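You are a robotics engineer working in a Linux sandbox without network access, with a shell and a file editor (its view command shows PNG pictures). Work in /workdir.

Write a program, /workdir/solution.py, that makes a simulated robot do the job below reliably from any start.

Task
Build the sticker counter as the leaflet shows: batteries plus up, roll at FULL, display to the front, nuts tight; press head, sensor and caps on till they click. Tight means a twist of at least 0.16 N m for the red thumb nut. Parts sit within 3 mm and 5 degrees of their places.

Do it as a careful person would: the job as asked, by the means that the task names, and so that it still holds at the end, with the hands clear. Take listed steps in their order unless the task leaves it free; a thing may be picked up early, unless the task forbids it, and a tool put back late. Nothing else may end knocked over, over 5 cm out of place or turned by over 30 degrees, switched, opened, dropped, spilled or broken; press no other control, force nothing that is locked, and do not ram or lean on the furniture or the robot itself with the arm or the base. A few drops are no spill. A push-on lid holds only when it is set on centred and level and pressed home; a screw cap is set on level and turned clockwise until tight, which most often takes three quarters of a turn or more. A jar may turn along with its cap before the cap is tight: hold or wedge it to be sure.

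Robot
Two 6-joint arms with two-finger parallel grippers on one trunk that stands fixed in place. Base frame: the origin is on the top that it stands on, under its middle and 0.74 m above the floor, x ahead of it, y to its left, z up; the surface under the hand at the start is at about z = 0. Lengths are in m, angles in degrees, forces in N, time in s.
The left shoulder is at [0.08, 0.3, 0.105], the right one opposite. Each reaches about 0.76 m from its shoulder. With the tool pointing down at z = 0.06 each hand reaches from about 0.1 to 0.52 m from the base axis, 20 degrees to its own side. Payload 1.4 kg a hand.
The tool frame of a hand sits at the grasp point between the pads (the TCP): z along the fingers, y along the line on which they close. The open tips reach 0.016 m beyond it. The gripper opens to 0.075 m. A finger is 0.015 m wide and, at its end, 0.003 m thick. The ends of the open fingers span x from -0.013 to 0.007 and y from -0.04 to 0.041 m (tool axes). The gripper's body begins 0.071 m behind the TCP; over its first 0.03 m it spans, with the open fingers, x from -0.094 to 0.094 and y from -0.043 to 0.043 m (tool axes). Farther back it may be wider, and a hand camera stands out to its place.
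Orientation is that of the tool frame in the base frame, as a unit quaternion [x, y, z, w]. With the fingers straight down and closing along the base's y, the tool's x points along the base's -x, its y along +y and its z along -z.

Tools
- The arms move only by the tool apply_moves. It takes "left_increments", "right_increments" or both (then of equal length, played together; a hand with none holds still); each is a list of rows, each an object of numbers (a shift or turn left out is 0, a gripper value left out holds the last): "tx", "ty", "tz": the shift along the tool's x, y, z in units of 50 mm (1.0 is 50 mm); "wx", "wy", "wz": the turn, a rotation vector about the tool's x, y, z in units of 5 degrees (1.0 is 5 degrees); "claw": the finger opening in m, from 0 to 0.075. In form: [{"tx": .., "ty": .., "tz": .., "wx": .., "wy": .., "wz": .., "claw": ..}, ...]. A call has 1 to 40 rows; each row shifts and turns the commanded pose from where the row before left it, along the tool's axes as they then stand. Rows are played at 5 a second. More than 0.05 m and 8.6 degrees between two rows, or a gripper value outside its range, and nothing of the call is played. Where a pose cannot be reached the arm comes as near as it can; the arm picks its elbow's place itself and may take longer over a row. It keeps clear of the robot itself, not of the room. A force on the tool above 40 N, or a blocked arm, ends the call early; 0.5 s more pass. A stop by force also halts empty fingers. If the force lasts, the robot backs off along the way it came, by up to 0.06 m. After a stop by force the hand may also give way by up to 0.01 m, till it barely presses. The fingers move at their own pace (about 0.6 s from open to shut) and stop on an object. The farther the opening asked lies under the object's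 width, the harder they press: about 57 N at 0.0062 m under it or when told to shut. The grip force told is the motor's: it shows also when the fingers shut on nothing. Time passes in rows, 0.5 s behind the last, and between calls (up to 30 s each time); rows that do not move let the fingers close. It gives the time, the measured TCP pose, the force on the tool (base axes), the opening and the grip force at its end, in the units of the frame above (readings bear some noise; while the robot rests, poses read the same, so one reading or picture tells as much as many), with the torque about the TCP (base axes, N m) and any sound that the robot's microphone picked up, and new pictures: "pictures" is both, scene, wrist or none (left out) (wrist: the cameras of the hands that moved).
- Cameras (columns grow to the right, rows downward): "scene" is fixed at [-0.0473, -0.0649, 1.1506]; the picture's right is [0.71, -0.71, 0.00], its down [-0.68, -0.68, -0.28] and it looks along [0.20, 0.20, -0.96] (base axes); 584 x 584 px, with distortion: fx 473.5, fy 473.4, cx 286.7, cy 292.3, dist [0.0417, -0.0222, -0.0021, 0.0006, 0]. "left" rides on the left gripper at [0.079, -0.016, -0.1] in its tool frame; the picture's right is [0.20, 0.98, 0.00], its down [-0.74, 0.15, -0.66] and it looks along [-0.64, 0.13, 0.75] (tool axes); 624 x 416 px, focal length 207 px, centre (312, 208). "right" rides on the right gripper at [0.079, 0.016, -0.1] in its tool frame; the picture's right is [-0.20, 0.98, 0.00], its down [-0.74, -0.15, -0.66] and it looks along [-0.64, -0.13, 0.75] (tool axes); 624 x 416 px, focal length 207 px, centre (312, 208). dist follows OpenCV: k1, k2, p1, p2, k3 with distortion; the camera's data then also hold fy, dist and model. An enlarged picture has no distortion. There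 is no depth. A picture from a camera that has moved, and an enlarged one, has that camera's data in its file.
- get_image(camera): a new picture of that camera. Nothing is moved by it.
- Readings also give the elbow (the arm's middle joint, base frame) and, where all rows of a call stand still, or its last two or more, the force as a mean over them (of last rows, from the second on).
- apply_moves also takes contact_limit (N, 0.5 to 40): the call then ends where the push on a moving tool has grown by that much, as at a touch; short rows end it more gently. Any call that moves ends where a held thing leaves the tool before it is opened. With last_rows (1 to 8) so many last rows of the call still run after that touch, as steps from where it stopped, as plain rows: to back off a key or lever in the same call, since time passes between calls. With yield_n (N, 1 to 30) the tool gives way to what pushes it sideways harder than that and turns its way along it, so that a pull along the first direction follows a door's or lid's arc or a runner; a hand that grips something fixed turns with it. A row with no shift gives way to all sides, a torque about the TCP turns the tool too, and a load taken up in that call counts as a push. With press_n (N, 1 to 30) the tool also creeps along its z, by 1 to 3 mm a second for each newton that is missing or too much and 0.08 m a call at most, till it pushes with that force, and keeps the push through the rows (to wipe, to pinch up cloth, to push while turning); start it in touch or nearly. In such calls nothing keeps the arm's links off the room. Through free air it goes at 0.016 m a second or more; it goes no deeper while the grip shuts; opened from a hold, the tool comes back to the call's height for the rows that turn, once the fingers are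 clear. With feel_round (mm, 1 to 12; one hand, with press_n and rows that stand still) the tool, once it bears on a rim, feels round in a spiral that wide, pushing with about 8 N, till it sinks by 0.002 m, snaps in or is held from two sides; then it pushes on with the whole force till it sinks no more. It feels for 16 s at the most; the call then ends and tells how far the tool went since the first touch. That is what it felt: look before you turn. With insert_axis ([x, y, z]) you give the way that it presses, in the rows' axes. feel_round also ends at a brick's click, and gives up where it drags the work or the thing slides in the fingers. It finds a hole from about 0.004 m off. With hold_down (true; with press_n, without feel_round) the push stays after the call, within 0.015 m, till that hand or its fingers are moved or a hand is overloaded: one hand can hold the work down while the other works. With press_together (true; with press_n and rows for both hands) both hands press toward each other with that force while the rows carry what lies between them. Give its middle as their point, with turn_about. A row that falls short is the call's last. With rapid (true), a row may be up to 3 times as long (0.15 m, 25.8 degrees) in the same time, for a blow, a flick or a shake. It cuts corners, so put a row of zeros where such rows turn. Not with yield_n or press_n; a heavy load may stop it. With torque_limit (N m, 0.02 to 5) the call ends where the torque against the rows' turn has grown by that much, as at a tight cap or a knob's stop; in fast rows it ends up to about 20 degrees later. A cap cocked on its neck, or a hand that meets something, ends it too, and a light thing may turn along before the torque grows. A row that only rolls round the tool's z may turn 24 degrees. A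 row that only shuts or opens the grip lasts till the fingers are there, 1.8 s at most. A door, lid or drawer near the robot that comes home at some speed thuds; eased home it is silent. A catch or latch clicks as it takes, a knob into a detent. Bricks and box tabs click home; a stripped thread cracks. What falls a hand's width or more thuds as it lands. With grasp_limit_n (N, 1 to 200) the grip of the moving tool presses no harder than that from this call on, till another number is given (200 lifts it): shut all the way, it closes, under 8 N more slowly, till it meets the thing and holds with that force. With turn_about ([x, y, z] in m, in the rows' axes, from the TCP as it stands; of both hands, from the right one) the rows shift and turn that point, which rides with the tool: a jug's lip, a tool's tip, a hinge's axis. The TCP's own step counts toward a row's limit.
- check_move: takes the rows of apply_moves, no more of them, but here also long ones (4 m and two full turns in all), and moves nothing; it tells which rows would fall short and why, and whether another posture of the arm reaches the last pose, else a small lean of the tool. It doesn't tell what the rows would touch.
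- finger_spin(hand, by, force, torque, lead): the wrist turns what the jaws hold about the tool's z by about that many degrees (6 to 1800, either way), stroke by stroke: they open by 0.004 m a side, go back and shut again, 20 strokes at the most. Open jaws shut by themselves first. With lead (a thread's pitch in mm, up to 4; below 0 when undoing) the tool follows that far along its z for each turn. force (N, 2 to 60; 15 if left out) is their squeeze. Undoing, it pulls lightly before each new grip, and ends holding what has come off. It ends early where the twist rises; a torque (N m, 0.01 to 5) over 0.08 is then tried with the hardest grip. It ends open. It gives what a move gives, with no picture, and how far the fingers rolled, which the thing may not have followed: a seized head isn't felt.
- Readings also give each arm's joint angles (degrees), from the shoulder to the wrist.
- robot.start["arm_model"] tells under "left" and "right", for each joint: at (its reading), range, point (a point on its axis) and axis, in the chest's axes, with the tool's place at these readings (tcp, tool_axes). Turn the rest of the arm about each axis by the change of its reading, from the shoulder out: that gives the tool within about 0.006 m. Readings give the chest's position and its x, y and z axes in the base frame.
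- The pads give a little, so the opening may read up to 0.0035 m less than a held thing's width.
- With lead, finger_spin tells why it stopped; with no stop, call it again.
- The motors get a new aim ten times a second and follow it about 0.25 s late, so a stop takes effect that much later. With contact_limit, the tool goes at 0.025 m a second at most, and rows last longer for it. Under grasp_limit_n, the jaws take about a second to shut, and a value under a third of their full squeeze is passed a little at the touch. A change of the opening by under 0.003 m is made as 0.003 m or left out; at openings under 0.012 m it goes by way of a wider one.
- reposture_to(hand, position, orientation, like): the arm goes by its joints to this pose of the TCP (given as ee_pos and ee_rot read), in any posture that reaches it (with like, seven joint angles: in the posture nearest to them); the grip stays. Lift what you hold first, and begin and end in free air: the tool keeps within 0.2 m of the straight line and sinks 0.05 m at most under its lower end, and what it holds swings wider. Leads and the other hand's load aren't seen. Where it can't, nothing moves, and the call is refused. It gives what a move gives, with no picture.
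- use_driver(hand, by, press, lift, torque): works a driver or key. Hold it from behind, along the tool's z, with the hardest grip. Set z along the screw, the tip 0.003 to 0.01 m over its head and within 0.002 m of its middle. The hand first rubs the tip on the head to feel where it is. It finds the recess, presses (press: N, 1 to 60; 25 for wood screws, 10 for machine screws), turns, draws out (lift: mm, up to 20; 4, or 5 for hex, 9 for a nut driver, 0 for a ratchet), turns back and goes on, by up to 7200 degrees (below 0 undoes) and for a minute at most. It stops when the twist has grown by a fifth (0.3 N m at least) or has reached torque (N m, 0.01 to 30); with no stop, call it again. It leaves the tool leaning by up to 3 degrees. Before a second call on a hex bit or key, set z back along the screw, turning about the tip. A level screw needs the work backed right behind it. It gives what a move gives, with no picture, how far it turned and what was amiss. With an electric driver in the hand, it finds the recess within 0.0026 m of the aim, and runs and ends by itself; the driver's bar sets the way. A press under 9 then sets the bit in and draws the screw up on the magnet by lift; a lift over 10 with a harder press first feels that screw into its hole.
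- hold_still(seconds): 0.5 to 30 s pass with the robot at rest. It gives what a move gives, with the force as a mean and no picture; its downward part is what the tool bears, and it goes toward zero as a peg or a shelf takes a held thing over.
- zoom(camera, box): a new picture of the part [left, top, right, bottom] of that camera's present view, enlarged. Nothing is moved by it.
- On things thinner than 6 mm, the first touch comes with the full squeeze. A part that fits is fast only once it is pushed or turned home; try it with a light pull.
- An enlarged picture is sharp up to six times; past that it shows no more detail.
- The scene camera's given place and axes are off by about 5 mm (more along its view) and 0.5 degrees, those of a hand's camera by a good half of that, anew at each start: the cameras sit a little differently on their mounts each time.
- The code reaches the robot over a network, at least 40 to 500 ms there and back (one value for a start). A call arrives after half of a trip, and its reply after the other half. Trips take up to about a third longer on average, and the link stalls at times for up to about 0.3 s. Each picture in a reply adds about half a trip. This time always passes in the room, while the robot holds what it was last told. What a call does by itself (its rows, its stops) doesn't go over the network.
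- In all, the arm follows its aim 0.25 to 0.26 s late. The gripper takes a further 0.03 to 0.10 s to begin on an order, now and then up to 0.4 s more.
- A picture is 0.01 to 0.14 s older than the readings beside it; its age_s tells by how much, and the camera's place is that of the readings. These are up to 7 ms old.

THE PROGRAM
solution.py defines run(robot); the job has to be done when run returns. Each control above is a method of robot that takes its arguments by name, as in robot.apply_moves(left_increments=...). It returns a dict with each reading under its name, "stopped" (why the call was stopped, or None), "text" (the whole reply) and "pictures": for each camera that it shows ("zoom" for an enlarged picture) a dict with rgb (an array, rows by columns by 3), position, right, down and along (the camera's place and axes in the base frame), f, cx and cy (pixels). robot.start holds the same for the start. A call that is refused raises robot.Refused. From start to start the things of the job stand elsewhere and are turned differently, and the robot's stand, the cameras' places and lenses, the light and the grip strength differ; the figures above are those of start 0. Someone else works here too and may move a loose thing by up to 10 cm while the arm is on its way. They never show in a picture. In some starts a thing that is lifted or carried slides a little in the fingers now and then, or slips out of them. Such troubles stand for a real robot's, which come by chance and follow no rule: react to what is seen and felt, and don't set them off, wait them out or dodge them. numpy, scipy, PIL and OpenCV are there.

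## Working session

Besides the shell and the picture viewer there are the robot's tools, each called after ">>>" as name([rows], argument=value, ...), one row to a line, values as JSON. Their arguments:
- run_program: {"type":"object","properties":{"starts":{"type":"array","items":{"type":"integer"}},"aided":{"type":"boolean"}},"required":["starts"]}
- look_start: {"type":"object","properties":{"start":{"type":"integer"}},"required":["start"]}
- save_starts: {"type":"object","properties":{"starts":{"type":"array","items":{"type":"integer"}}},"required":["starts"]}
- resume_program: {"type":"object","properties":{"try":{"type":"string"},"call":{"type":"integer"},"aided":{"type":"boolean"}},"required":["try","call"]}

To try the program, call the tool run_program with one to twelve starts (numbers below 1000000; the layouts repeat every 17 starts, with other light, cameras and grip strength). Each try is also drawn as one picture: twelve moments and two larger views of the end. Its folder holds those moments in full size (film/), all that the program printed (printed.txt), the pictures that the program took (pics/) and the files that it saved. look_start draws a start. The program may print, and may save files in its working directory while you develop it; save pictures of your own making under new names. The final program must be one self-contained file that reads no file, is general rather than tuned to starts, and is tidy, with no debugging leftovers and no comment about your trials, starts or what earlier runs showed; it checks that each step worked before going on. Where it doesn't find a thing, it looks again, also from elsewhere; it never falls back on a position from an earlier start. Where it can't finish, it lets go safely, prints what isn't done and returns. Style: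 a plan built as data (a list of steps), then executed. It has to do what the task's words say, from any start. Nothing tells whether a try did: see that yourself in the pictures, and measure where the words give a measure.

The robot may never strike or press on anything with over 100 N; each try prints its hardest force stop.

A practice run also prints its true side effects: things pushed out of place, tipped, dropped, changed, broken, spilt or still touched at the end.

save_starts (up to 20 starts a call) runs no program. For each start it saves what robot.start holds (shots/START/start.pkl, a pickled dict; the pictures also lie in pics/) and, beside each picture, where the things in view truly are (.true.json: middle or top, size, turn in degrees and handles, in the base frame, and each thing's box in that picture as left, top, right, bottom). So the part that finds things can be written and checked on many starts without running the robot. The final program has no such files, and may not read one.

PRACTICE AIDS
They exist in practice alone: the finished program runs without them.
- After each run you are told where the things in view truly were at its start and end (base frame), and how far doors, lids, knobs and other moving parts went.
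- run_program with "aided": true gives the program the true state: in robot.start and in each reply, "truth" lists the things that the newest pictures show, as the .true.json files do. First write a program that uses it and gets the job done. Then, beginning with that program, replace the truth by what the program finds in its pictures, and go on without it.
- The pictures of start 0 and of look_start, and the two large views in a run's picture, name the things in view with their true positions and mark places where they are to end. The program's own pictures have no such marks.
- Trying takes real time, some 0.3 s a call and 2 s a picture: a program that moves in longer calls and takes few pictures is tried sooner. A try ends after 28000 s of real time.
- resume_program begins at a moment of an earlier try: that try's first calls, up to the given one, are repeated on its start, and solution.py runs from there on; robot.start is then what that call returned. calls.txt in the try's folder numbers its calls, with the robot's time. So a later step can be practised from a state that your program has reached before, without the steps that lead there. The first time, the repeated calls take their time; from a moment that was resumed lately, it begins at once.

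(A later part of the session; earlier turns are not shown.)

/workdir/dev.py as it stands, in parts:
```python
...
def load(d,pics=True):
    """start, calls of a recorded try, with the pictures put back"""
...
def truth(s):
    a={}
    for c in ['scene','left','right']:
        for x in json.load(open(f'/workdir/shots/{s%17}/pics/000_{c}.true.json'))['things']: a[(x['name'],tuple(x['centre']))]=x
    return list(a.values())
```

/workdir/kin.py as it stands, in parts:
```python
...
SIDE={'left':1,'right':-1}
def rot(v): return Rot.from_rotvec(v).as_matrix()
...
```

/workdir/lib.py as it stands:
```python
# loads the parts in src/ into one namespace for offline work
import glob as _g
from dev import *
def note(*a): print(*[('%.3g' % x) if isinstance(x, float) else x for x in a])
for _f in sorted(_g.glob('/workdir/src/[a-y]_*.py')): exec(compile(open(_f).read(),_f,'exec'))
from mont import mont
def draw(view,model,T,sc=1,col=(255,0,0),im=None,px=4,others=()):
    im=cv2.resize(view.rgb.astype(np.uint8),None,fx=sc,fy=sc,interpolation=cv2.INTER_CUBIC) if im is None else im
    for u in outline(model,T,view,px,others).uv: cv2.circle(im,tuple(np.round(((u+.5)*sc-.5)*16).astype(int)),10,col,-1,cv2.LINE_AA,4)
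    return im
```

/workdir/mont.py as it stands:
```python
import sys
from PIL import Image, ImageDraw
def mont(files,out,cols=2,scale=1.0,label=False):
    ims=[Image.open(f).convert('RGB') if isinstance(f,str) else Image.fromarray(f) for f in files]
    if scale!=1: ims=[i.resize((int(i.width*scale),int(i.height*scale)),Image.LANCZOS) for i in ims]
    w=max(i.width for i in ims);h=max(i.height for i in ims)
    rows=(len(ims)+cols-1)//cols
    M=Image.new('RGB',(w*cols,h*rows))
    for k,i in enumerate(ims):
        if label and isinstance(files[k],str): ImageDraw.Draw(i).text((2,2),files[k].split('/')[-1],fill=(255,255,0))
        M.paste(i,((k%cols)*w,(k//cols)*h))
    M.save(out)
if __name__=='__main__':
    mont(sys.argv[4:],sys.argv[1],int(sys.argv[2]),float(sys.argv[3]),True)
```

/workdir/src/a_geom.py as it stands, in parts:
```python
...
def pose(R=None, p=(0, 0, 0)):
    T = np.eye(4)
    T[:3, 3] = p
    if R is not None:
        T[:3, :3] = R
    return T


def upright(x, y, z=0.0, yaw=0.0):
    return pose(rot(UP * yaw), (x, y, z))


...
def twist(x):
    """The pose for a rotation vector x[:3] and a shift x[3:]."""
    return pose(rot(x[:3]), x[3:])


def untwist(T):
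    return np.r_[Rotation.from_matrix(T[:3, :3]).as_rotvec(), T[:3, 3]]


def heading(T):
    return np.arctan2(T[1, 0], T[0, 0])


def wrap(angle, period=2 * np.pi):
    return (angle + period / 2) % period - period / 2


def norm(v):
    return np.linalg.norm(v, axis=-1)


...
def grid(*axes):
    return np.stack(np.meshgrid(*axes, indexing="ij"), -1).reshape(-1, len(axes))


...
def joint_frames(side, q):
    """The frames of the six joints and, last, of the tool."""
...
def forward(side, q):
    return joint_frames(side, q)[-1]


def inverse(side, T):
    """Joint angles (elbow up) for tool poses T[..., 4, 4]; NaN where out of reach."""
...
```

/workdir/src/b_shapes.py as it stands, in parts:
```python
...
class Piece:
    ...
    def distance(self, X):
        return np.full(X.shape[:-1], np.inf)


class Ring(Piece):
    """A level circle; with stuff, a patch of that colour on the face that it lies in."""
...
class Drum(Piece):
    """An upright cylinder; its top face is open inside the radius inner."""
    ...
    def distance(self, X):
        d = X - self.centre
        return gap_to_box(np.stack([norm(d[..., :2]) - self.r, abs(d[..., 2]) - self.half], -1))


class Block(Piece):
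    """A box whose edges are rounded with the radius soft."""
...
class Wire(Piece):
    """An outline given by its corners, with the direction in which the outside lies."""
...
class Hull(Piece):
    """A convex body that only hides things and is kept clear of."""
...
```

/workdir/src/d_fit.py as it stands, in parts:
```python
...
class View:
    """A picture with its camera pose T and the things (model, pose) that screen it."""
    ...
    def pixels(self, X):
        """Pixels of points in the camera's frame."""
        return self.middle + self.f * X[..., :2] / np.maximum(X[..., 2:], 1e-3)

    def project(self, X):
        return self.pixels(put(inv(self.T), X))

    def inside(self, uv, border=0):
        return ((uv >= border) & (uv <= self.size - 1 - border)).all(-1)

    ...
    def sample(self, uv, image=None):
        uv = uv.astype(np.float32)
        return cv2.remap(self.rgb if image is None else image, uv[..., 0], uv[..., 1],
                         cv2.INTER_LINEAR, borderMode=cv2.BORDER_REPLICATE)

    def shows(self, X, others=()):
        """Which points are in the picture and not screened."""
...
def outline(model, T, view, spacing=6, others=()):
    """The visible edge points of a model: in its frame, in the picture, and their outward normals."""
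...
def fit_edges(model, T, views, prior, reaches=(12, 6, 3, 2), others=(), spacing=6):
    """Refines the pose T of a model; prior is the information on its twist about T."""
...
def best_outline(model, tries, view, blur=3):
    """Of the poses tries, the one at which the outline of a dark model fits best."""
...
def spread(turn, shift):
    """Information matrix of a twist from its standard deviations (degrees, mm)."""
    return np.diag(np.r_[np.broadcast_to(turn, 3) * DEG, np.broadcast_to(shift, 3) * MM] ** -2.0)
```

View /workdir/v/a.png

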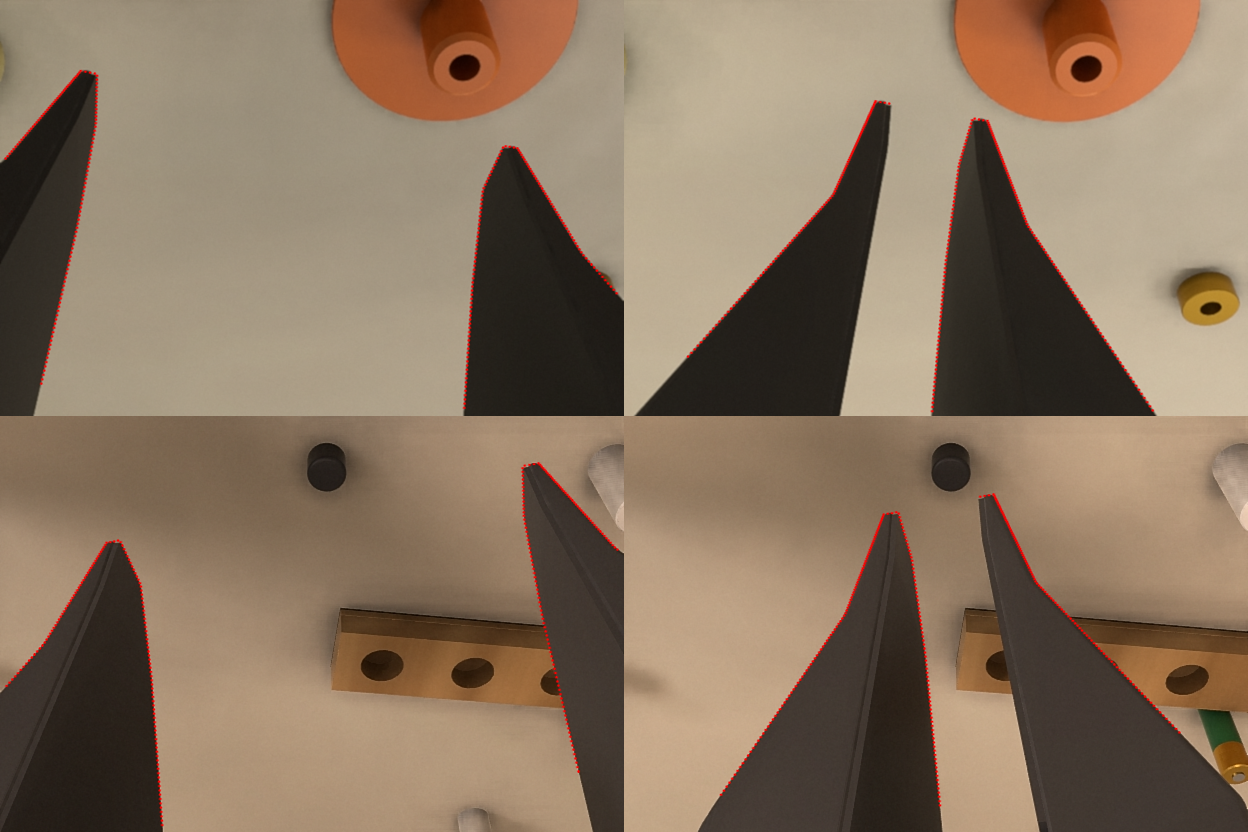

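```bash
cd /workdir && python3 -c "
import pickle;print({k:round(v,2) for k,v in pickle.load(open('g.pkl','rb')).items()})"
cat > src/c_models.py <<'E'

# ---------------------------------------------------------------- the kit and the robot

SPINDLES = [(-85, 22), (85, 22)]
PINS = [(-62, -54), (58, -54), (116, -50)]
CELLS = [(-12, 42), (12, 42)]
HOLDER, SOCKET = (0, 42), (0, -54)

BASE = [Block(279.4, 149.1, 2.1, 20, "plate", soft=3.7),
        Block(45.8, 21.9, 20, 45.6, "black", *HOLDER),
        Block(28.6, 32.7, 20, 29.5, "black", *SOCKET)]
BASE += [Ring(7.5, 45.6, None, *at) for at in CELLS]
for at in SPINDLES:
    BASE += [Drum(5, 20, 85.3, "steel", *at, rims=(False, True)),
             Drum(4, 85.3, 99, "steel", *at, rims=(False, False)), Ring(3, 100, None, *at)]
for at in PINS:
    BASE += [Drum(7, 20, 34, "steel", *at, rims=(False, True)),
             Drum(3, 34, 77, "steel", *at, rims=(False, False)), Ring(2, 78, None, *at)]


def finger_outline(width):
    half = width / 2 / MM
    return [Wire([(x, k * (half + y), z) for x, y, z in corners], np.multiply(outward, (1, k, 1)), "finger")
            for k in (-1, 1) for corners, outward in (
                ([(6.15, 2.8, 16.07), (6.34, 7.7, -11.8), (6.5, 21.25, -44.45)], (0, 1, 0)),
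                ([(6.33, 0, 15.45), (-4.68, 0, 15.57), (-17.37, 0.05, 1.7), (-36.6, 1.35, -19.5)], (0, -1, 0)))]


def hand_screen(width):
    """What of the hand hides the view of its own camera."""
    half = width / 2 / MM
    tip = [(7, -0.6, 16.8), (7, 3.5, 16.8), (-5.5, -0.6, 16.8), (-5.5, 3.5, 16.8)]
    waist = [(7, -0.6, -12), (7, 8.5, -12), (-31, -0.6, -12), (-31, 8.5, -12)]
    root = [(8, -0.6, -72), (8, 34, -72), (-86, -0.6, -72), (-86, 34, -72)]
    return [Hull([(x, k * (half + y), z) for x, y, z in corners])
            for k in (-1, 1) for corners in (tip + waist, waist + root)] + [Block(110, 120, -200, -62, None, x=-42)]

E
cat > src/e_calib.py <<'E'

# ---------------------------------------------------------------- where the hands truly are

def adjoint(T):
    R = T[:3, :3]
    return np.block([[R, np.zeros((3, 3))], [np.cross(T[:3, 3], R.T).T, R]])


class Kinematics:
    """Turns the poses that an arm reads into true ones: joint offsets, sag and a small tool error."""

    SIGMA = np.r_[[3 * DEG] * 6, [5 * DEG] * 3, [0.25 * DEG] * 3, [0.5 * MM] * 3]

    def __init__(self, side, mount):
        self.side, self.told_mount, self.mount = side, mount, mount
        self.x = np.zeros(len(self.SIGMA))

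    def levers(self, q):
        """How far (m) the hand's weight hangs out from the three pitching joints."""
        frames = joint_frames(self.side, q)
        out = [np.cos(q[0]), np.sin(q[0]), 0]
        return np.array([(frames[5][:3, 3] + 0.08 * frames[6][:3, 2] - F[:3, 3]) @ out for F in frames[1:4]])

    def offsets(self, q):
        return self.x[:6] + np.r_[0, self.x[6:9] * self.levers(q), 0, 0]

    def true(self, read):
        q = inverse(self.side, read)
        return forward(self.side, q + self.offsets(q)) @ twist(self.x[9:])

    def joints_for(self, true):
        q = inverse(self.side, true @ inv(twist(self.x[9:])))
        return q - self.offsets(q - self.x[:6])

    def camera(self, view):
        return self.true(view.told @ inv(self.told_mount)) @ self.mount

    def camera_rates(self, view):
        """The camera's twist in the room for each entry of x."""
        q = inverse(self.side, view.told @ inv(self.told_mount))
        frames = joint_frames(self.side, q + self.offsets(q))
        joints = np.array([adjoint(F)[:, :3] @ axis for F, axis in zip(frames, JOINT_AXES)]).T
        return np.c_[joints, joints[:, 1:4] * self.levers(q), adjoint(frames[-1])]


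Sighting = namedtuple("Sighting", "kinematics view thing seen weight")


def sighting(kinematics, view, thing, fit, shape_error):
    """A fit kept for calibration: the thing's pose in the camera and the weight of its twist."""
    seen = inv(view.T) @ fit.T
    A = adjoint(inv(seen) @ inv(kinematics.mount))
    noise = np.linalg.inv(fit.info + spread(30, 100)) + A @ np.linalg.inv(spread(0.15, 0.6)) @ A.T
    return Sighting(kinematics, view, thing, seen, np.linalg.inv(noise + np.linalg.inv(shape_error)))


def adjust(sightings, rounds=6):
    """Fits the arms' errors and the places of the things (upright on the table) to all sightings."""
    arms = list(dict.fromkeys(s.kinematics for s in sightings))
    things = list(dict.fromkeys(s.thing for s in sightings))
    n, flat = len(Kinematics.SIGMA), [2, 3, 4]
    prior = np.r_[np.tile(Kinematics.SIGMA, len(arms)), np.tile([1, 0.1, 0.1], len(things))] ** -2.0
    for k in range(rounds):
        info = np.diag(prior)
        pull = -prior * np.r_[np.ravel([a.x for a in arms]), np.zeros(3 * len(things))]
        cameras = {s.view: s.kinematics for s in sightings}
        cameras = {view: (arm.camera(view), arm.camera_rates(view)) for view, arm in cameras.items()}
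        misses = []
        for s in sightings:
            camera, rates = cameras[s.view]
            miss = untwist(inv(s.thing.T) @ camera @ s.seen)
            J = np.c_[adjoint(inv(s.thing.T)) @ rates, -np.eye(6)[:, flat]]
            at = np.r_[n * arms.index(s.kinematics) + np.arange(n), n * len(arms) + 3 * things.index(s.thing) + np.arange(3)]
            misses.append(miss @ s.weight @ miss)
            W = s.weight / (1 + misses[-1] / max(12, 3000 / 4**k))
            info[np.ix_(at, at)] += J.T @ W @ J
            pull[at] -= J.T @ W @ miss
        step = np.linalg.solve(info, pull)
        for arm, x in zip(arms, step[:n * len(arms)].reshape(-1, n)):
            arm.x = arm.x + x
        for thing, (turn, x, y) in zip(things, step[n * len(arms):].reshape(-1, 3)):
            thing.T = thing.T @ upright(x, y, 0, turn)
    return np.array(misses)


def fit_mount(kinematics, view, width):
    """Finds where the camera sits on its hand from a picture of the open fingers."""
    model, camera = finger_outline(width), view.T
    view.T = kinematics.told_mount
    T = best_outline(model, [pose(None, p) for p in grid(*[np.arange(-9, 10) * MM] * 3)], view)
    A = adjoint(inv(kinematics.told_mount))
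    fit = fit_edges(model, T, [view], A.T @ spread(0.2, 8) @ A, (4, 2, 1))
    view.T = camera
    kinematics.mount = inv(fit.T) @ kinematics.told_mount
    return fit.support


def guess_base(views):
    """The rough pose of the dark plate (up to a half turn) from uncalibrated views."""
    cell, corner = 5 * MM, np.array([0.0, -0.6])
    xs, ys = (corner[k] + cell * np.arange(n) for k, n in enumerate((130, 240)))
    X = grid(xs, ys, [0.015])
    dark, count = np.zeros(len(X)), np.full(len(X), 0.5)
    for view in views:
        ok = view.shows(X) & (norm(X - view.T[:3, 3]) < 2 * view.T[2, 3])
        if ok.sum() > 500:
            light = view.sample(view.project(X).reshape(len(xs), len(ys), 2)).mean(2).ravel()
            dark += ok * np.clip(4 * (0.62 - light / np.percentile(light[ok], 80)), -1, 1)
            count += ok
    dark, best = (dark / count).reshape(len(xs), len(ys)), (-np.inf, None)
    ticks = cell * np.arange(-38, 39)
    for yaw in np.arange(0, 180, 3) * DEG:
        gap = BASE[0].distance(grid(ticks, ticks, [0.0]) @ rot(UP * yaw) * [1, 1, 0] + BASE[0].centre)
        kernel = (gap < 0) / (gap < 0).sum() - ((gap > 0) & (gap < 0.025)) / ((gap > 0) & (gap < 0.025)).sum()
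        score = cv2.filter2D(dark, -1, kernel.reshape(len(ticks), -1), borderType=cv2.BORDER_CONSTANT)
        i, j = np.unravel_index(score.argmax(), score.shape)
        best = max(best, (score[i, j], upright(xs[i], ys[j], 0, yaw)), key=lambda b: b[0])
    return best[1]


def search_base(view, T):
    """Fits the base in a view whose camera may point several degrees off."""
    turns = grid(np.arange(-8, 9), np.arange(-8, 9), np.arange(-8, 9, 2)) * DEG
    T = best_outline(BASE[:1], [view.T @ pose(rot(w)) @ inv(view.T) @ T for w in turns], view)
    return fit_edges(BASE, T, [view], spread(4, 20))

E
cat > c1.py <<'E'
from lib import *
import time,sys
class Th: pass
def survey(d):
    st,log=load(d);K={};views=[];w={}
    for h in SIDE:
        K[h]=Kinematics(h,inv(pose(Rotation.from_quat(st[h+'_ee_rot']).as_matrix(),st[h+'_ee_pos']))@View(st['pictures'][h]).T)
    for n,kw,r in log:
        if n=='apply_moves':
            for h in SIDE: w[h]=r.get(h+'_width',w.get(h))
        if n=='zoom' and kw['box'][0]==225 and w[kw['camera']]>.07: q=fit_mount(K[kw['camera']],View(r['pictures']['zoom']),w[kw['camera']])
        elif n in('get_image','zoom') and kw['camera']!='scene' and kw.get('box',[0])[0]!=225:
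            h=kw['camera'];v=View(list(r['pictures'].values())[0]);v.side=h;v.screens=[(hand_screen(w[h]),inv(K[h].mount))];v.T=K[h].camera(v)
            if n=='get_image': views.append([v])
            else: views[-1].append(v)
    return st,K,views
def calib(d):
    t=time.time();st,K,views=survey(d);s=int(d.split('start')[1]);tb=[x for x in truth(s) if 'base' in x['name']][0]
    B=guess_base([v[0] for v in views]+[View(st['pictures']['scene'])]);e0=(B[:2,3]-tb['centre'][:2])*1000,wrap(heading(B)/DEG-tb['yaw'],180)
    near=[v for v in views if len(outline(BASE,B,v[0]).X)>60]
    F=[[search_base(v[0],B@upright(0,0,0,a)) for v in near] for a in(0,np.pi)]
    sc=[sum(f.support*f.count for f in G) for G in F];k=int(np.argmax(sc));th=Th();th.T=B@upright(0,0,0,k*np.pi)
    S=[sighting(K[v[0].side],v[0],th,f,spread(.1,.2)) for v,f in zip(near,F[k]) if f.support>.5]
    m=adjust(S,8)
    for rep in range(2):
        S=[];sup=[]
        for vs in views:
            for v in vs: v.T=K[v.side].camera(v)
            f=fit_edges(BASE,th.T,vs[:1],spread(2,10),(8,4,2));f=fit_edges(BASE,f.T,vs,spread(2,10),(2,1))
            if f.count>120 and f.support>.5: S.append(sighting(K[vs[0].side],vs[0],th,f,spread(.1,.2)));sup.append(f.support)
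        m=adjust(S,6)
    for vs in views:
        for v in vs: v.T=K[v.side].camera(v)
    print(s,'guess',e0[0].round(),round(e0[1]),'flip %.2f'%(min(sc)/max(sc)),'final',(th.T[:2,3]-tb['centre'][:2])*1000,'%.1f'%wrap(heading(th.T)/DEG-tb['yaw'],360),'chi',''.join(x.kinematics.side[0] for x in S),m.round().astype(int),'%.0fs'%(time.time()-t))
    return st,K,views,th,S
if __name__=='__main__':
    for d in sorted(glob.glob('runs/006_*')):
        st,K,views,th,S=calib(d)
        for h in SIDE: print('     ',K[h].x[:12]/DEG,K[h].x[12:]/MM)
E
python3 c1.py
```

```text
{'H': np.float64(20.01), 'soft': np.float64(3.68), 'hy': 42, 'hsx': np.float64(45.72), 'hsy': np.float64(21.85), 'hz': np.float64(45.58), 'bx': 12, 'br': 7.6, 'sx': 85, 'sy': 22, 'sr': 5, 'sz': np.float64(85.27), 'tr': 4, 'tz': np.float64(100.08), 'tr2': 3, 'p1x': -62, 'p1y': -54, 'p2x': 58, 'p2y': -54, 'p3x': 116, 'p3y': np.float64(-49.93), 'cr': 7, 'cz': 34, 'pr': 3, 'pz': np.float64(78.0), 'pr2': 2, 'kx': 0, 'ky': -54, 'ksx': np.float64(28.53), 'ksy': np.float64(32.7), 'kz': np.float64(29.53), 'z0': np.float64(2.14), 'L': np.float64(279.36), 'W': np.float64(149.06)}
0 guess [-10.  -5.] -3 flip 0.45 final [ 5.83 -1.35] 0.0 chi lllllrrr [10  1  2 23  3  3  1  6] 8s
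      [-0.33  0.09 -0.89 -1.05  1.39 -4.34 -0.14  2.26  2.69  0.01  0.2  -0.  ] [-0.15 -0.15 -0.02]
      [ 1.12  0.13 -0.64 -0.89 -3.43  2.78  0.97  0.05  1.46  0.07 -0.04  0.01] [-0.03  0.03 -0.03]
1 guess [  1. -12.] 2 flip 0.44 final [-4.2  -2.52] -0.4 chi lllllllrrr [ 1  5  2  1  1 13  3  1  1  7] 9s
      [-0.5  -0.65 -0.21  0.56  0.69 -1.74  0.93  2.59  1.36 -0.04  0.23  0.04] [-0.02 -0.25 -0.01]
      [-0.64 -0.94  0.56  1.03  1.38 -1.56  1.76  0.46  0.88 -0.   -0.04 -0.01] [-0.    0.01 -0.  ]
10 guess [-5.  0.] 3 flip 0.46 final [-0.65 -6.78] -1.7 chi llrrrrrrr [ 1  2  1  7  2  2  1 18  4] 8s
      [-2.07 -1.89 -0.28 -3.46  0.4  -1.82  5.89  2.09  1.28 -0.09 -0.12  0.  ] [ 0.03 -0.07  0.01]
      [-1.92 -0.6   0.04  0.28  0.33  3.55  0.19  3.02  2.66 -0.04  0.33  0.03] [-0.1  -0.05 -0.02]
11 guess [-4.  1.] -1 flip 0.45 final [5.14 9.73] 1.9 chi lllrrrrrrr [ 2  3  2  1  4  1  1  2 12  2] 8s
      [ 1.21 -1.97  0.87  1.18 -1.22  3.08  3.8   0.84 -1.62 -0.01 -0.14  0.03] [ 0.08 -0.05  0.01]
      [ 2.19  0.06 -0.7  -1.72 -1.31  2.03 -0.26  1.52  3.06  0.16  0.18  0.02] [-0.48 -0.02  0.  ]
14 guess [-3. -3.] -2 flip 0.43 final [ 1.44 -1.37] -1.0 chi lllllrrr [3 0 6 4 3 2 1 9] 8s
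      [-0.79 -0.14 -0.44 -0.65  1.66 -1.72  0.27  1.85  1.71 -0.05  0.1  -0.02] [-0.19  0.07 -0.02]
      [-0.44 -0.54  0.11  0.16  0.35  1.24  1.97  0.43  1.16  0.03 -0.02  0.  ] [-0.02  0.03 -0.01]
15 guess [15.  0.] -6 flip 0.43 final [-20.93  -4.65] -0.5 chi llrrrrrrr [ 1  0  3  4  2  4  3 21  7] 9s
      [-1.48 -0.55 -0.45  3.4   0.04  2.15  4.19  0.6   0.27 -0.04 -0.02  0.02] [-0.   -0.04 -0.02]
      [-0.01 -0.45  0.27  4.06 -1.3  -1.6   0.69  4.54  5.72 -0.05  0.09 -0.06] [-0.17  0.27 -0.06]
2 guess [3. 4.] -3 flip 0.46 final [-1.6  -4.68] -1.5 chi lllllrrr [5 3 1 9 2 3 2 9] 8s
      [-0.58 -0.07 -0.54 -0.21 -0.71 -1.53 -0.5   2.25  5.95 -0.03  0.17  0.05] [-0.41 -0.33 -0.01]
      [-1.3  -0.62  0.11  1.51  0.48 -0.16  1.54  1.81  3.81  0.01  0.06  0.01] [-0.04 -0.06 -0.03]
3 guess [0. 0.] -3 flip 0.49 final [1.04 6.19] 1.6 chi lllllrrr [15  1  2 21  5  2  2  3] 9s
      [ 2.39  0.18 -0.73  1.27 -1.29 -3.67 -0.16  2.68  3.46  0.22  0.12  0.04] [-0.25 -0.33 -0.02]
      [ 1.59 -1.08 -0.03 -3.07  0.53 -1.23  1.77  0.83  0.3  -0.06 -0.1   0.  ] [ 0.09 -0.06 -0.  ]
6 guess [-7. 17.] 0 flip 0.47 final [11.03  2.42] 0.4 chi lllllllrrr [1 2 1 1 1 5 1 1 1 2] 9s
      [ 1.21 -0.16 -0.86 -1.62 -2.01  1.33  0.88  1.53  1.71  0.04  0.03  0.04] [-0.04 -0.17  0.  ]
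      [ 0.1  -0.11 -0.57 -2.66  1.19 -1.4   0.53 -0.36  0.43 -0.03 -0.   -0.01] [-0.02 -0.02  0.02]
7 guess [6. 4.] 1 flip 0.43 final [-8.06 -2.89] -1.3 chi lllrrrr [ 3  2 10  2  6 19  1] 8s
      [-0.7  -0.46  0.16  0.73 -0.89  0.13  1.25  0.24  1.88 -0.07  0.    0.01] [-0.09 -0.07  0.01]
      [-1.04 -0.67  0.81  2.23  0.07  1.53  1.16  1.83  2.37  0.09 -0.04 -0.01] [-0.24  0.11 -0.01]
8 guess [-3. -6.] -4 flip 0.43 final [ 8.45 12.98] 2.4 chi llrrrrrrr [ 1  1  1  5  3  3  2 24  7] 8s
      [ 0.77 -0.78 -0.1   2.16  1.61 -1.29  2.65  0.91  0.23 -0.05 -0.04 -0.  ] [ 0.01 -0.04 -0.02]
      [ 2.01  0.24 -0.8  -1.85  1.15 -1.98 -0.61  1.55  2.72  0.06  0.3  -0.04] [-0.41  0.14  0.02]
9 guess [ 2. -4.] 2 flip 0.46 final [-11.72   3.36] 0.1 chi llrrrrrrr [ 5  3  2  5  2  1  2 15  2] 9s
      [ 0.87 -2.34  1.19  1.8  -0.54 -3.38  3.74  4.96  4.29  0.01 -0.02 -0.04] [ 0.09  0.1  -0.03]
      [-0.06 -0.65 -0.14  1.92  1.27 -0.6   0.45  4.07  3.52 -0.05  0.25 -0.05] [-0.04  0.25 -0.04]
```

```bash
cd /workdir && cat > c2.py <<'E'
from c1 import *
out=[]
for d in sorted(glob.glob('runs/006_*')):
    s=int(d.split('start')[1])
    st,K,views,th,S=calib(d);tb=[x for x in truth(s) if 'base' in x['name']][0]
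    B=upright(*tb['centre'][:2],0,tb['yaw']*DEG)
    for x in S:
        k=x.kinematics;q=inverse(k.side,x.view.told@inv(k.told_mount));qt=inverse(k.side,B@inv(x.seen)@inv(k.mount))
        A=adjoint(inv(k.mount)@x.seen);sd=np.sqrt(np.diag(A@np.linalg.inv(x.weight)@A.T))
        out.append((s,k.side,q,qt-q,x.seen,x.weight,k.mount,B))
        if s in(0,10,15,8,3) and sum(y.kinematics is k for y in S)>4: print('  ',k.side,(q/DEG).round(),(qt-q)/DEG,sd[:3]/DEG)
pickle.dump(out,open('c2.pkl','wb'))
E
python3 c2.py | grep -v guess
```

```text
   left [  3.   2.  96.  82.   0. -17.] [ 0.44 -1.09  0.86 -0.98  0.81 -3.84] [0.2 0.2 0.2]
   left [-22.  13.  82.  71.   2.  -7.] [-0.59 -1.14  1.12 -0.96  1.55 -4.53] [0.21 0.2  0.19]
   left [-19.  -2.  98.  84.   0.  15.] [-0.54 -1.14  0.85 -1.03  1.32 -4.51] [0.2  0.21 0.2 ]
   left [-50.  10.  85.  78.  -1.   5.] [-1.37 -0.85  1.28 -1.23  2.19 -5.19] [0.19 0.19 0.2 ]
   left [-43. -12. 107.  85.  -0.  51.] [-1.68 -0.78  0.42 -0.61  1.8  -5.53] [0.21 0.2  0.22]
   right [-12. -12. 107.  85.  -0.  63.] [-0.5   0.22  0.17  0.11  0.7   3.35] [0.21 0.2  0.21]
   right [-3.  2. 95. 82.  0. 17.] [-0.83  0.7  -0.61  0.68  0.66  3.28] [0.19 0.19 0.19]
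   right [ 2. 11. 83. 71. -4. 17.] [-0.67  0.53 -0.46  0.82  0.7   3.35] [0.22 0.21 0.2 ]
   right [22. 12. 83. 70. -2.  7.] [-0.6   0.55 -0.42  0.97  0.27  3.17] [0.21 0.2  0.19]
   right [ 19.  -2.  99.  83.  -0. -16.] [-0.69  0.4  -0.07  0.38  0.23  3.07] [0.2  0.21 0.19]
   right [49. 10. 85. 77.  1. -6.] [-0.61  0.37  0.24  0.78 -0.15  3.12] [0.2  0.21 0.19]
   right [ 43. -12. 107.  85.   1. -52.] [-0.68  0.31  0.36  0.27 -0.05  3.09] [0.19 0.2  0.19]
   right [-11. -12. 107.  85.  -0.  64.] [ 2.25  4.2  -2.46  3.29 -1.05  0.15] [0.2  0.2  0.21]
   right [-3.  2. 95. 83.  0. 17.] [ 1.08  4.61 -4.05  4.62 -1.12 -0.83] [0.19 0.19 0.2 ]
   right [ 2. 11. 83. 71. -4. 17.] [ 0.71  4.84 -4.95  5.73 -1.31 -1.31] [0.21 0.2  0.2 ]
   right [22. 12. 83. 69. -2.  7.] [-0.26  4.87 -4.79  5.68 -1.47 -2.53] [0.21 0.19 0.19]
   right [ 19.  -2.  99.  83.   0. -16.] [-0.27  4.29 -3.07  3.84 -1.47 -2.48] [0.2  0.21 0.2 ]
   right [49. 10. 85. 77.  1. -6.] [-1.91  3.85 -2.95  5.1  -1.62 -4.03] [0.19 0.2  0.19]
   right [ 43. -12. 107.  85.   0. -52.] [-2.53  3.81 -1.69  3.36 -1.62 -4.7 ] [0.2  0.2  0.19]
   left [  3.   2.  95.  82.  -0. -17.] [ 1.62  1.03 -1.05  1.17 -1.96 -3.14] [0.2 0.2 0.2]
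   left [-22.  12.  83.  70.   2.  -7.] [ 1.26  0.94 -1.06  1.71 -1.57 -3.11] [0.2  0.2  0.19]
   left [-19.  -2.  98.  84.  -0.  16.] [ 1.3   0.96 -0.82  1.21 -1.52 -3.04] [0.2  0.21 0.21]
   left [-49.  10.  85.  78.  -1.   6.] [ 1.26  0.57 -0.04  1.35 -1.05 -3.1 ] [0.19 0.19 0.2 ]
   left [-43. -12. 108.  85.  -0.  52.] [ 1.41  0.84 -0.58  1.58 -1.11 -2.78] [0.21 0.2  0.23]
   right [-11. -12. 107.  85.   0.  64.] [-1.43 -1.87  1.07 -1.07  1.54 -3.12] [0.21 0.2  0.21]
   right [-3.  3. 95. 82.  0. 17.] [-0.78 -2.07  1.76 -1.82  1.35 -2.22] [0.19 0.19 0.2 ]
   right [ 2. 11. 83. 71. -4. 17.] [-0.58 -2.04  1.98 -1.79  1.41 -2.02] [0.2  0.21 0.19]
   right [22. 12. 83. 70. -2.  7.] [ 0.46 -1.87  1.96 -1.77  0.59 -1.34] [0.21 0.2  0.19]
   right [ 18.  -2.  99.  83.  -0. -16.] [ 0.71 -1.89  1.54 -1.7   0.89 -1.  ] [0.2  0.21 0.19]
   right [49. 10. 85. 78.  1. -6.] [ 1.52 -1.07  1.51 -1.95 -0.01 -0.3 ] [0.2  0.21 0.2 ]
   right [ 42. -12. 108.  85.   0. -53.] [ 2.48 -1.44  1.17 -1.62  0.47  0.86] [0.21 0.23 0.19]
```

```bash
cd /workdir && ls runs/006_start15 runs/006_start15/film | head -40; python3 - <<'E'
from lib import *
for s in (15,8,9,6,0,11,10):
    st,log=load(f'runs/006_start{s}');s0=pickle.load(open(f'shots/{s}/start.pkl','rb'))
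    tb=[x for x in truth(s) if 'base' in x['name']][0]
    print(s,tb['centre'],tb['yaw'],abs(st['pictures']['scene']['rgb'].astype(int)-s0['pictures']['scene']['rgb']).mean(),st['chest position'],[st['arm_model'][h]['joints'][0]['point'] if 'joints' in st['arm_model'][h] else None for h in SIDE])
print(st['arm_model']['left'])
E
```

```text
runs/006_start15:
calls.txt
film
film.png
notes.txt
pics
printed.txt
rec.pkl
solution.py

runs/006_start15/film:
00_0s.png
01_5s.png
02_17s.png
03_22s.png
04_28s.png
05_34s.png
06_47s.png
07_53s.png
08_58s.png
09_64s.png
10_72s.png
11_72s.png
15 [0.335, -0.18, 0.05] -90.0 0.0 [-0.0002, -0.0001, 0.1052] [None, None]
8 [0.353, -0.249, 0.05] -89.0 0.0 [0.0001, -0.0, 0.105] [None, None]
9 [0.343, -0.181, 0.05] -89.0 0.0 [-0.0, 0.0, 0.1049] [None, None]
6 [0.337, 0.123, 0.05] -90.0 0.0 [0.0, -0.0, 0.1049] [None, None]
0 [0.335, 0.12, 0.05] -90.0 0.0 [-0.0001, 0.0, 0.105] [None, None]
11 [0.349, -0.181, 0.05] -92.0 0.0 [-0.0, -0.0001, 0.1051] [None, None]
10 [0.335, -0.18, 0.05] -90.0 0.0 [0.0, 0.0, 0.105] [None, None]
{'at': [0.29, 24.85, 0.0, 72.4, 82.81, 89.7, 0.55], 'range': [[-148.0, 173.0], [-88.0, 118.0], [0.0, 0.0], [2.0, 175.0], [-88.0, 88.0], [2.0, 178.0], [-118.0, 118.0]], 'point': [[0.06, 0.3, -0.0409], [0.08, 0.2999, 0.0], [0.08, 0.2999, 0.0], [0.1909, 0.2993, 0.2396], [0.4415, 0.2981, 0.2682], [0.481, 0.2979, 0.1942], [0.4414, 0.2979, 0.1589]], 'axis': [[0.0, 0.0, -1.0], [0.005, 1.0, 0.0], [0.0, 0.0, 0.0], [0.005, 1.0, 0.0], [0.005, 1.0, 0.0], [1.0, -0.005, -0.0009], [0.001, 0.0052, 1.0]], 'slides': [False, False, False, False, False, False, False], 'tcp': [0.3973, 0.297, 0.028], 'tool_axes': [[-1.0, -0.0046, 0.001], [-0.0046, 1.0, -0.0052], [-0.001, -0.0052, -1.0]]}
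```

```bash
cd /workdir && cat > c3.py <<'E'
from c1 import *
def top(views,z=0,cell=.001,x=(-.1,.7),y=(-.7,.65)):
    xs=np.arange(*x,cell);ys=np.arange(*y,cell);X=grid(xs,ys,[z]);best=np.zeros(len(X));im=np.zeros((len(X),3))
    for v in views:
        if 'mask' not in v.memo:
            uv=grid(np.arange(0,624,2.),np.arange(0,416,2.));P=put(v.T,np.c_[(uv-v.middle)/v.f,np.ones(len(uv))]*.5);v.memo['mask']=v.shows(P).reshape(312,208).T
        Xc=put(inv(v.T),X);uv=v.pixels(Xc);ok=v.inside(uv)&(Xc[:,2]>.02);iu=(uv[ok]/2).astype(int);ok[ok]=v.memo['mask'][iu[:,1],iu[:,0]]
        w=ok*(v.T[2,3]/norm(X-v.T[:3,3]));c=v.sample(uv.reshape(len(xs),len(ys),2)).reshape(-1,3);u=w>best;im[u]=c[u];best[u]=w[u]
    return im.reshape(len(xs),len(ys),3).astype(np.uint8)
if __name__=='__main__':
    ims=[]
    for s in(15,8):
        st,K,views,th,S=calib(f'runs/006_start{s}');im=top([v[0] for v in views],x=(-.1,.6),y=(-.45,.45))
        P=lambda x,y:(int((y+.45)*1000),int((x+.1)*1000))
        for p in[(0,0),(.06,.3),(.06,-.3)]: cv2.drawMarker(im,P(*p),(255,0,0),0,40)
        for t in truth(s): cv2.drawMarker(im,P(*t['centre'][:2]),(0,0,255),0,10)
        ims.append(im[::-1,::-1].copy())
    mont(ims,'v/a.png',2,1)
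E
python3 c3.py
```

```text
15 guess [15.  0.] -6 flip 0.43 final [-20.93  -4.65] -0.5 chi llrrrrrrr [ 1  0  3  4  2  4  3 21  7] 9s
8 guess [-3. -6.] -4 flip 0.43 final [ 8.45 12.98] 2.4 chi llrrrrrrr [ 1  1  1  5  3  3  2 24  7] 8s
```

View /workdir/v/a.png

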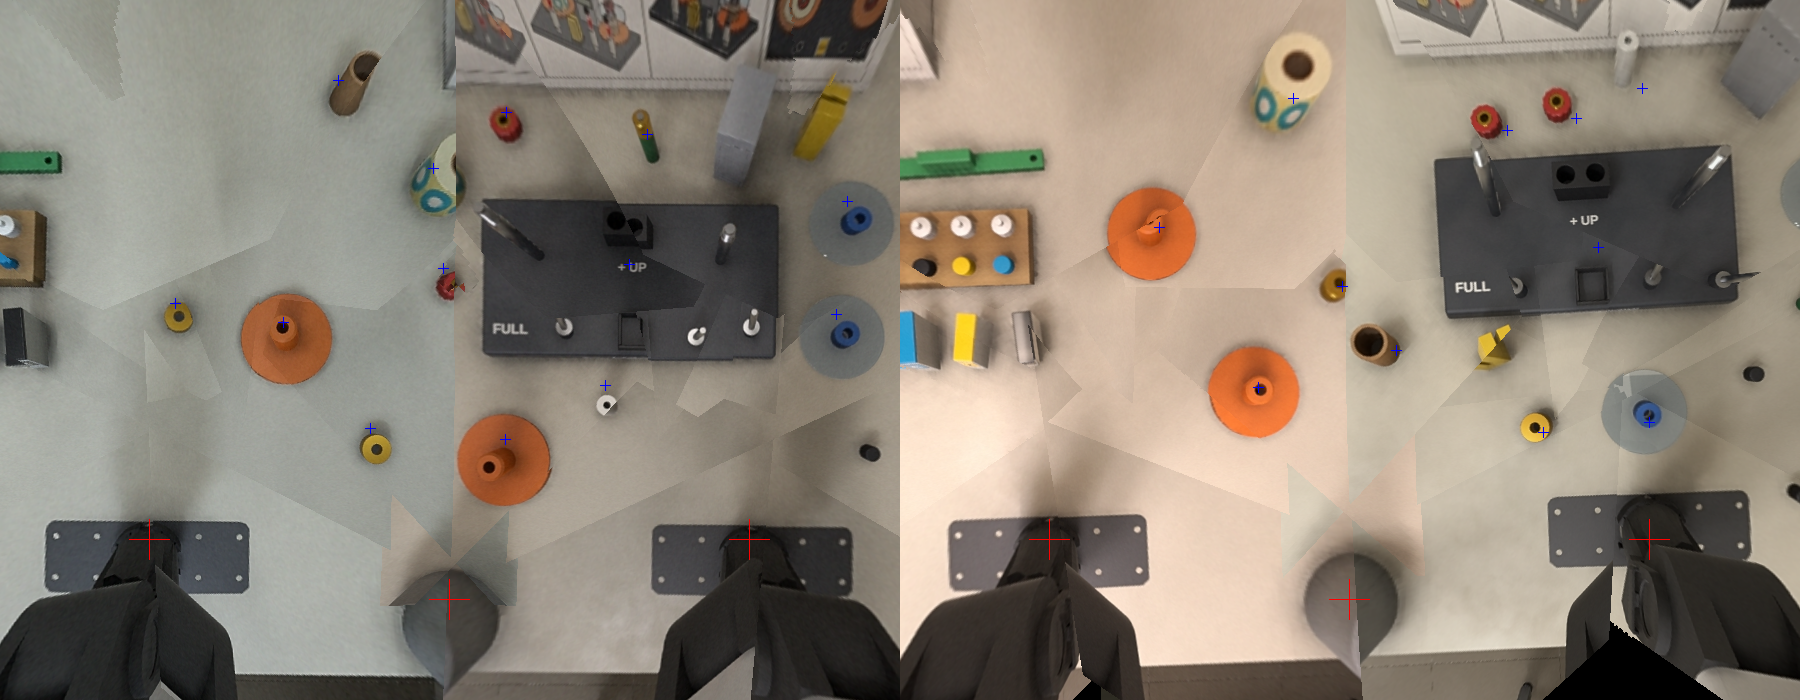

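```bash
cd /workdir && python3 - <<'E'
from lib import *
out=pickle.load(open('c2.pkl','rb'))
for s0 in(15,8,0,9):
  for s,h,q,dq,seen,W,mount,B in out:
    if s!=s0: continue
    R=forward(h,q);T=forward(h,q+dq);w=Rotation.from_matrix(T[:3,:3]@R[:3,:3].T).as_rotvec()
    print(s,h[0],(q/DEG).round().astype(int),(R[:3,3]*1000).round().astype(int),'dp',((T-R)[:3,3]*1000).round(1),'world',(w/DEG).round(1),'arm',(rot([0,0,-q[0]])@w/DEG).round(1),'tool',(R[:3,:3].T@w/DEG).round(1))
st,log=load('runs/006_start15',False)
for n,kw,r in log[40:80:8]:
    if n=='apply_moves':
        h='right';print(inverse(h,pose(Rotation.from_quat(r[h+'_ee_rot']).as_matrix(),r[h+'_ee_pos']))/DEG,r[h+'_joint angles'])
E
```

```text
15 l [-19  -2  99  83   0  16] [271 241 160] dp [3.5 4.3 3.2] world [ 1.2  3.1 -3.1] arm [ 0.1  3.3 -3.1] tool [0.8 3.2 3.1]
15 l [-49  10  85  77  -1   6] [259  71 160] dp [ 6.2  9.8 -1.1] world [ 3.3  2.1 -3.2] arm [ 0.6  3.8 -3.2] tool [0.3 3.9 3.2]
15 r [-11 -12 107  85   0  64] [ 260 -300  161] dp [-1.5  5.  -2.4] world [-0.1  5.1  2.1] arm [-1.2  5.   2.1] tool [ 5.   1.2 -2.1]
15 r [-3  2 95 83  0 17] [ 299 -301  156] dp [-0.5  0.6  0.5] world [-0.8  5.2  2. ] arm [-1.1  5.2  2. ] tool [ 2.6  4.6 -1.9]
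15 r [ 2 11 83 71 -4 17] [ 398 -289  163] dp [-2.6 -0.7 -5.4] world [-1.7  5.7  1.7] arm [-1.6  5.7  1.7] tool [ 2.6  5.  -2.5]
15 r [22 12 83 69 -2  7] [ 381 -172  155] dp [ 0.1 -8.3 -6.6] world [-4.   4.7  1.9] arm [-2.   5.9  1.9] tool [ 2.1  5.6 -2.5]
15 r [ 19  -2  99  83   0 -16] [ 270 -240  160] dp [ 2.2 -6.8 -0.3] world [-2.9  4.4  2.3] arm [-1.4  5.1  2.3] tool [-0.1  5.3 -2.3]
15 r [49 10 85 77  1 -6] [260 -70 160] dp [  8.5 -17.3  -5. ] world [-5.8  2.5  2. ] arm [-1.9  6.   2. ] tool [ 1.   6.2 -2.1]
15 r [ 43 -12 107  85   0 -52] [ 219 -199  161] dp [  7.7 -13.1  -1.5] world [-4.7  3.2  2.2] arm [-1.3  5.6  2.2] tool [-3.6  4.4 -2.2]
8 l [-19  -2  98  83   0  15] [271 238 161] dp [ 3.9 -0.9  3.1] world [ 2.4  1.3 -0.3] arm [ 1.8  2.1 -0.3] tool [-1.2  2.5  0.3]
8 l [-49  10  84  78  -1   5] [258  70 162] dp [ 3.5  3.6 -1.8] world [ 2.7 -0.1 -0.1] arm [ 1.8  1.9 -0.1] tool [-1.6  2.1  0.3]
8 r [-11 -12 107  85   0  64] [ 261 -300  160] dp [-2.5 -1.1  2.2] world [ 1.1 -2.2  1.7] arm [ 1.5 -1.9  1.7] tool [-2.4  0.4 -1.7]
8 r [-3  3 95 82  0 17] [ 300 -300  155] dp [-1.1 -0.9  0.5] world [ 1.2 -2.2  1.5] arm [ 1.3 -2.2  1.5] tool [-1.9 -1.7 -1.5]
8 r [ 2 11 83 71 -4 17] [ 399 -290  160] dp [-1.9 -0.9  2.7] world [ 0.9 -1.7  1.7] arm [ 0.8 -1.7  1.7] tool [-1.7 -1.4 -1.4]
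8 r [22 12 83 70 -2  7] [ 381 -173  155] dp [-2.5  2.7  2. ] world [ 0.8 -1.5  1.9] arm [ 0.2 -1.6  1.9] tool [-0.9 -1.6 -1.7]
8 r [ 18  -2  99  83   0 -16] [ 270 -243  160] dp [-1.4  4.3 -0.5] world [ 1.5 -1.7  1.7] arm [ 0.9 -2.   1.7] tool [-0.3 -2.2 -1.7]
8 r [49 10 85 78  1 -6] [261 -72 161] dp [-4.8  6.5 -1.3] world [ 1.1 -1.   1.8] arm [-0.  -1.5  1.8] tool [-0.1 -1.5 -1.8]
8 r [ 42 -12 108  85   0 -53] [ 222 -201  160] dp [-5.1  8.7 -1.3] world [ 1.6 -1.   1.6] arm [ 0.5 -1.9  1.6] tool [ 1.2 -1.6 -1.6]
0 l [  3   2  96  82   0 -17] [299 300 155] dp [0.9 1.5 0.1] world [ 0.9 -1.2  4.3] arm [ 0.8 -1.2  4.3] tool [-0.4 -1.4 -4.3]
0 l [-22  13  82  71   2  -7] [383 171 158] dp [-1.3 -2.1  1.6] world [-0.2 -1.2  4.2] arm [ 0.3 -1.2  4.2] tool [-1.2 -1.2 -4. ]
0 l [-19  -2  98  84   0  15] [272 238 161] dp [-1.  -1.3  0.4] world [ 0.7 -1.7  4. ] arm [ 1.3 -1.4  4. ] tool [-1.6 -1.  -4. ]
0 l [-50  10  85  78  -1   5] [257  69 161] dp [-4.  -2.9 -1.3] world [ 0.3 -1.6  4.1] arm [ 1.4 -0.8  4.1] tool [-2.  -0.7 -3.8]
0 l [-43 -12 107  85   0  51] [218 196 160] dp [-3.4 -0.9  1.3] world [ 0.5 -1.9  3.9] arm [ 1.7 -1.   3.9] tool [-1.9  0.7 -3.9]
0 r [22 12 83 70 -2  7] [ 379 -169  155] dp [-0.5  2.5  1.9] world [-2.  -2.3 -2.6] arm [-2.7 -1.4 -2.6] tool [ 3.1 -1.7  1.9]
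0 r [ 20  -1  98  83   0 -15] [ 274 -237  159] dp [1.  1.  1.5] world [-2.7 -2.4 -1.8] arm [-3.4 -1.4 -1.8] tool [ 3.6 -0.5  1.8]
0 r [49  9 85 78  1 -6] [259 -74 163] dp [-0.4  5.  -0.6] world [-1.4 -3.2 -2.2] arm [-3.3 -1.  -2.2] tool [ 3.7 -0.7  1.7]
9 l [-19  -2  98  84   0  16] [270 239 161] dp [-3.6  2.9 -1.8] world [0.5 2.6 4.2] arm [-0.4  2.6  4.2] tool [ 1.1  2.4 -4.2]
9 l [-49  10  84  78  -1   6] [261  70 161] dp [-1.4 11.7 -2.8] world [2.1 2.8 4.1] arm [-0.8  3.4  4.1] tool [ 0.6  3.3 -4.2]
9 r [-12 -12 108  84   0  63] [ 259 -301  159] dp [1.1 2.6 0.5] world [2.  2.  0.7] arm [1.6 2.3 0.7] tool [ 1.3  2.5 -0.7]
9 r [-3  2 96 82  0 17] [ 299 -302  154] dp [ 0.4 -0.2  1. ] world [1.7 2.3 0.3] arm [1.6 2.4 0.3] tool [-0.8  2.8 -0.3]
9 r [ 2 12 83 72 -4 16] [ 399 -289  162] dp [-1.4 -0.9 -2.4] world [1.3 2.8 0.6] arm [1.4 2.7 0.6] tool [-0.7  3.  -0.4]
9 r [22 12 83 70 -2  7] [ 380 -169  155] dp [-1.9 -5.2 -2.4] world [-0.2  3.   0.9] arm [1.  2.8 0.9] tool [-0.8  2.9 -0.7]
9 r [ 20  -2  98  84   0 -15] [ 270 -237  162] dp [-0.3 -3.7 -0.2] world [0.4 2.6 0.6] arm [1.3 2.3 0.6] tool [-1.8  1.9 -0.6]
9 r [50 10 84 78  1 -6] [259 -68 162] dp [  0.5 -11.3  -2.4] world [-1.8  2.4  0.7] arm [0.7 2.9 0.7] tool [-1.   2.8 -0.6]
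9 r [ 43 -12 108  85   0 -52] [ 219 -198  159] dp [ 0.3 -8.4 -1.6] world [-1.   2.5  0.6] arm [1.  2.6 0.6] tool [-2.6  0.8 -0.6]
[ -0.37  -5.47 101.87  83.71   0.11  -0.03] [-0.4, -5.5, 0.0, 101.9, 83.7, 89.9, -0.1]
[-11.32 -11.63 106.89  84.64  -0.05  63.48] [-11.3, -11.6, 0.0, 106.9, 84.7, 90.0, 63.5]
```

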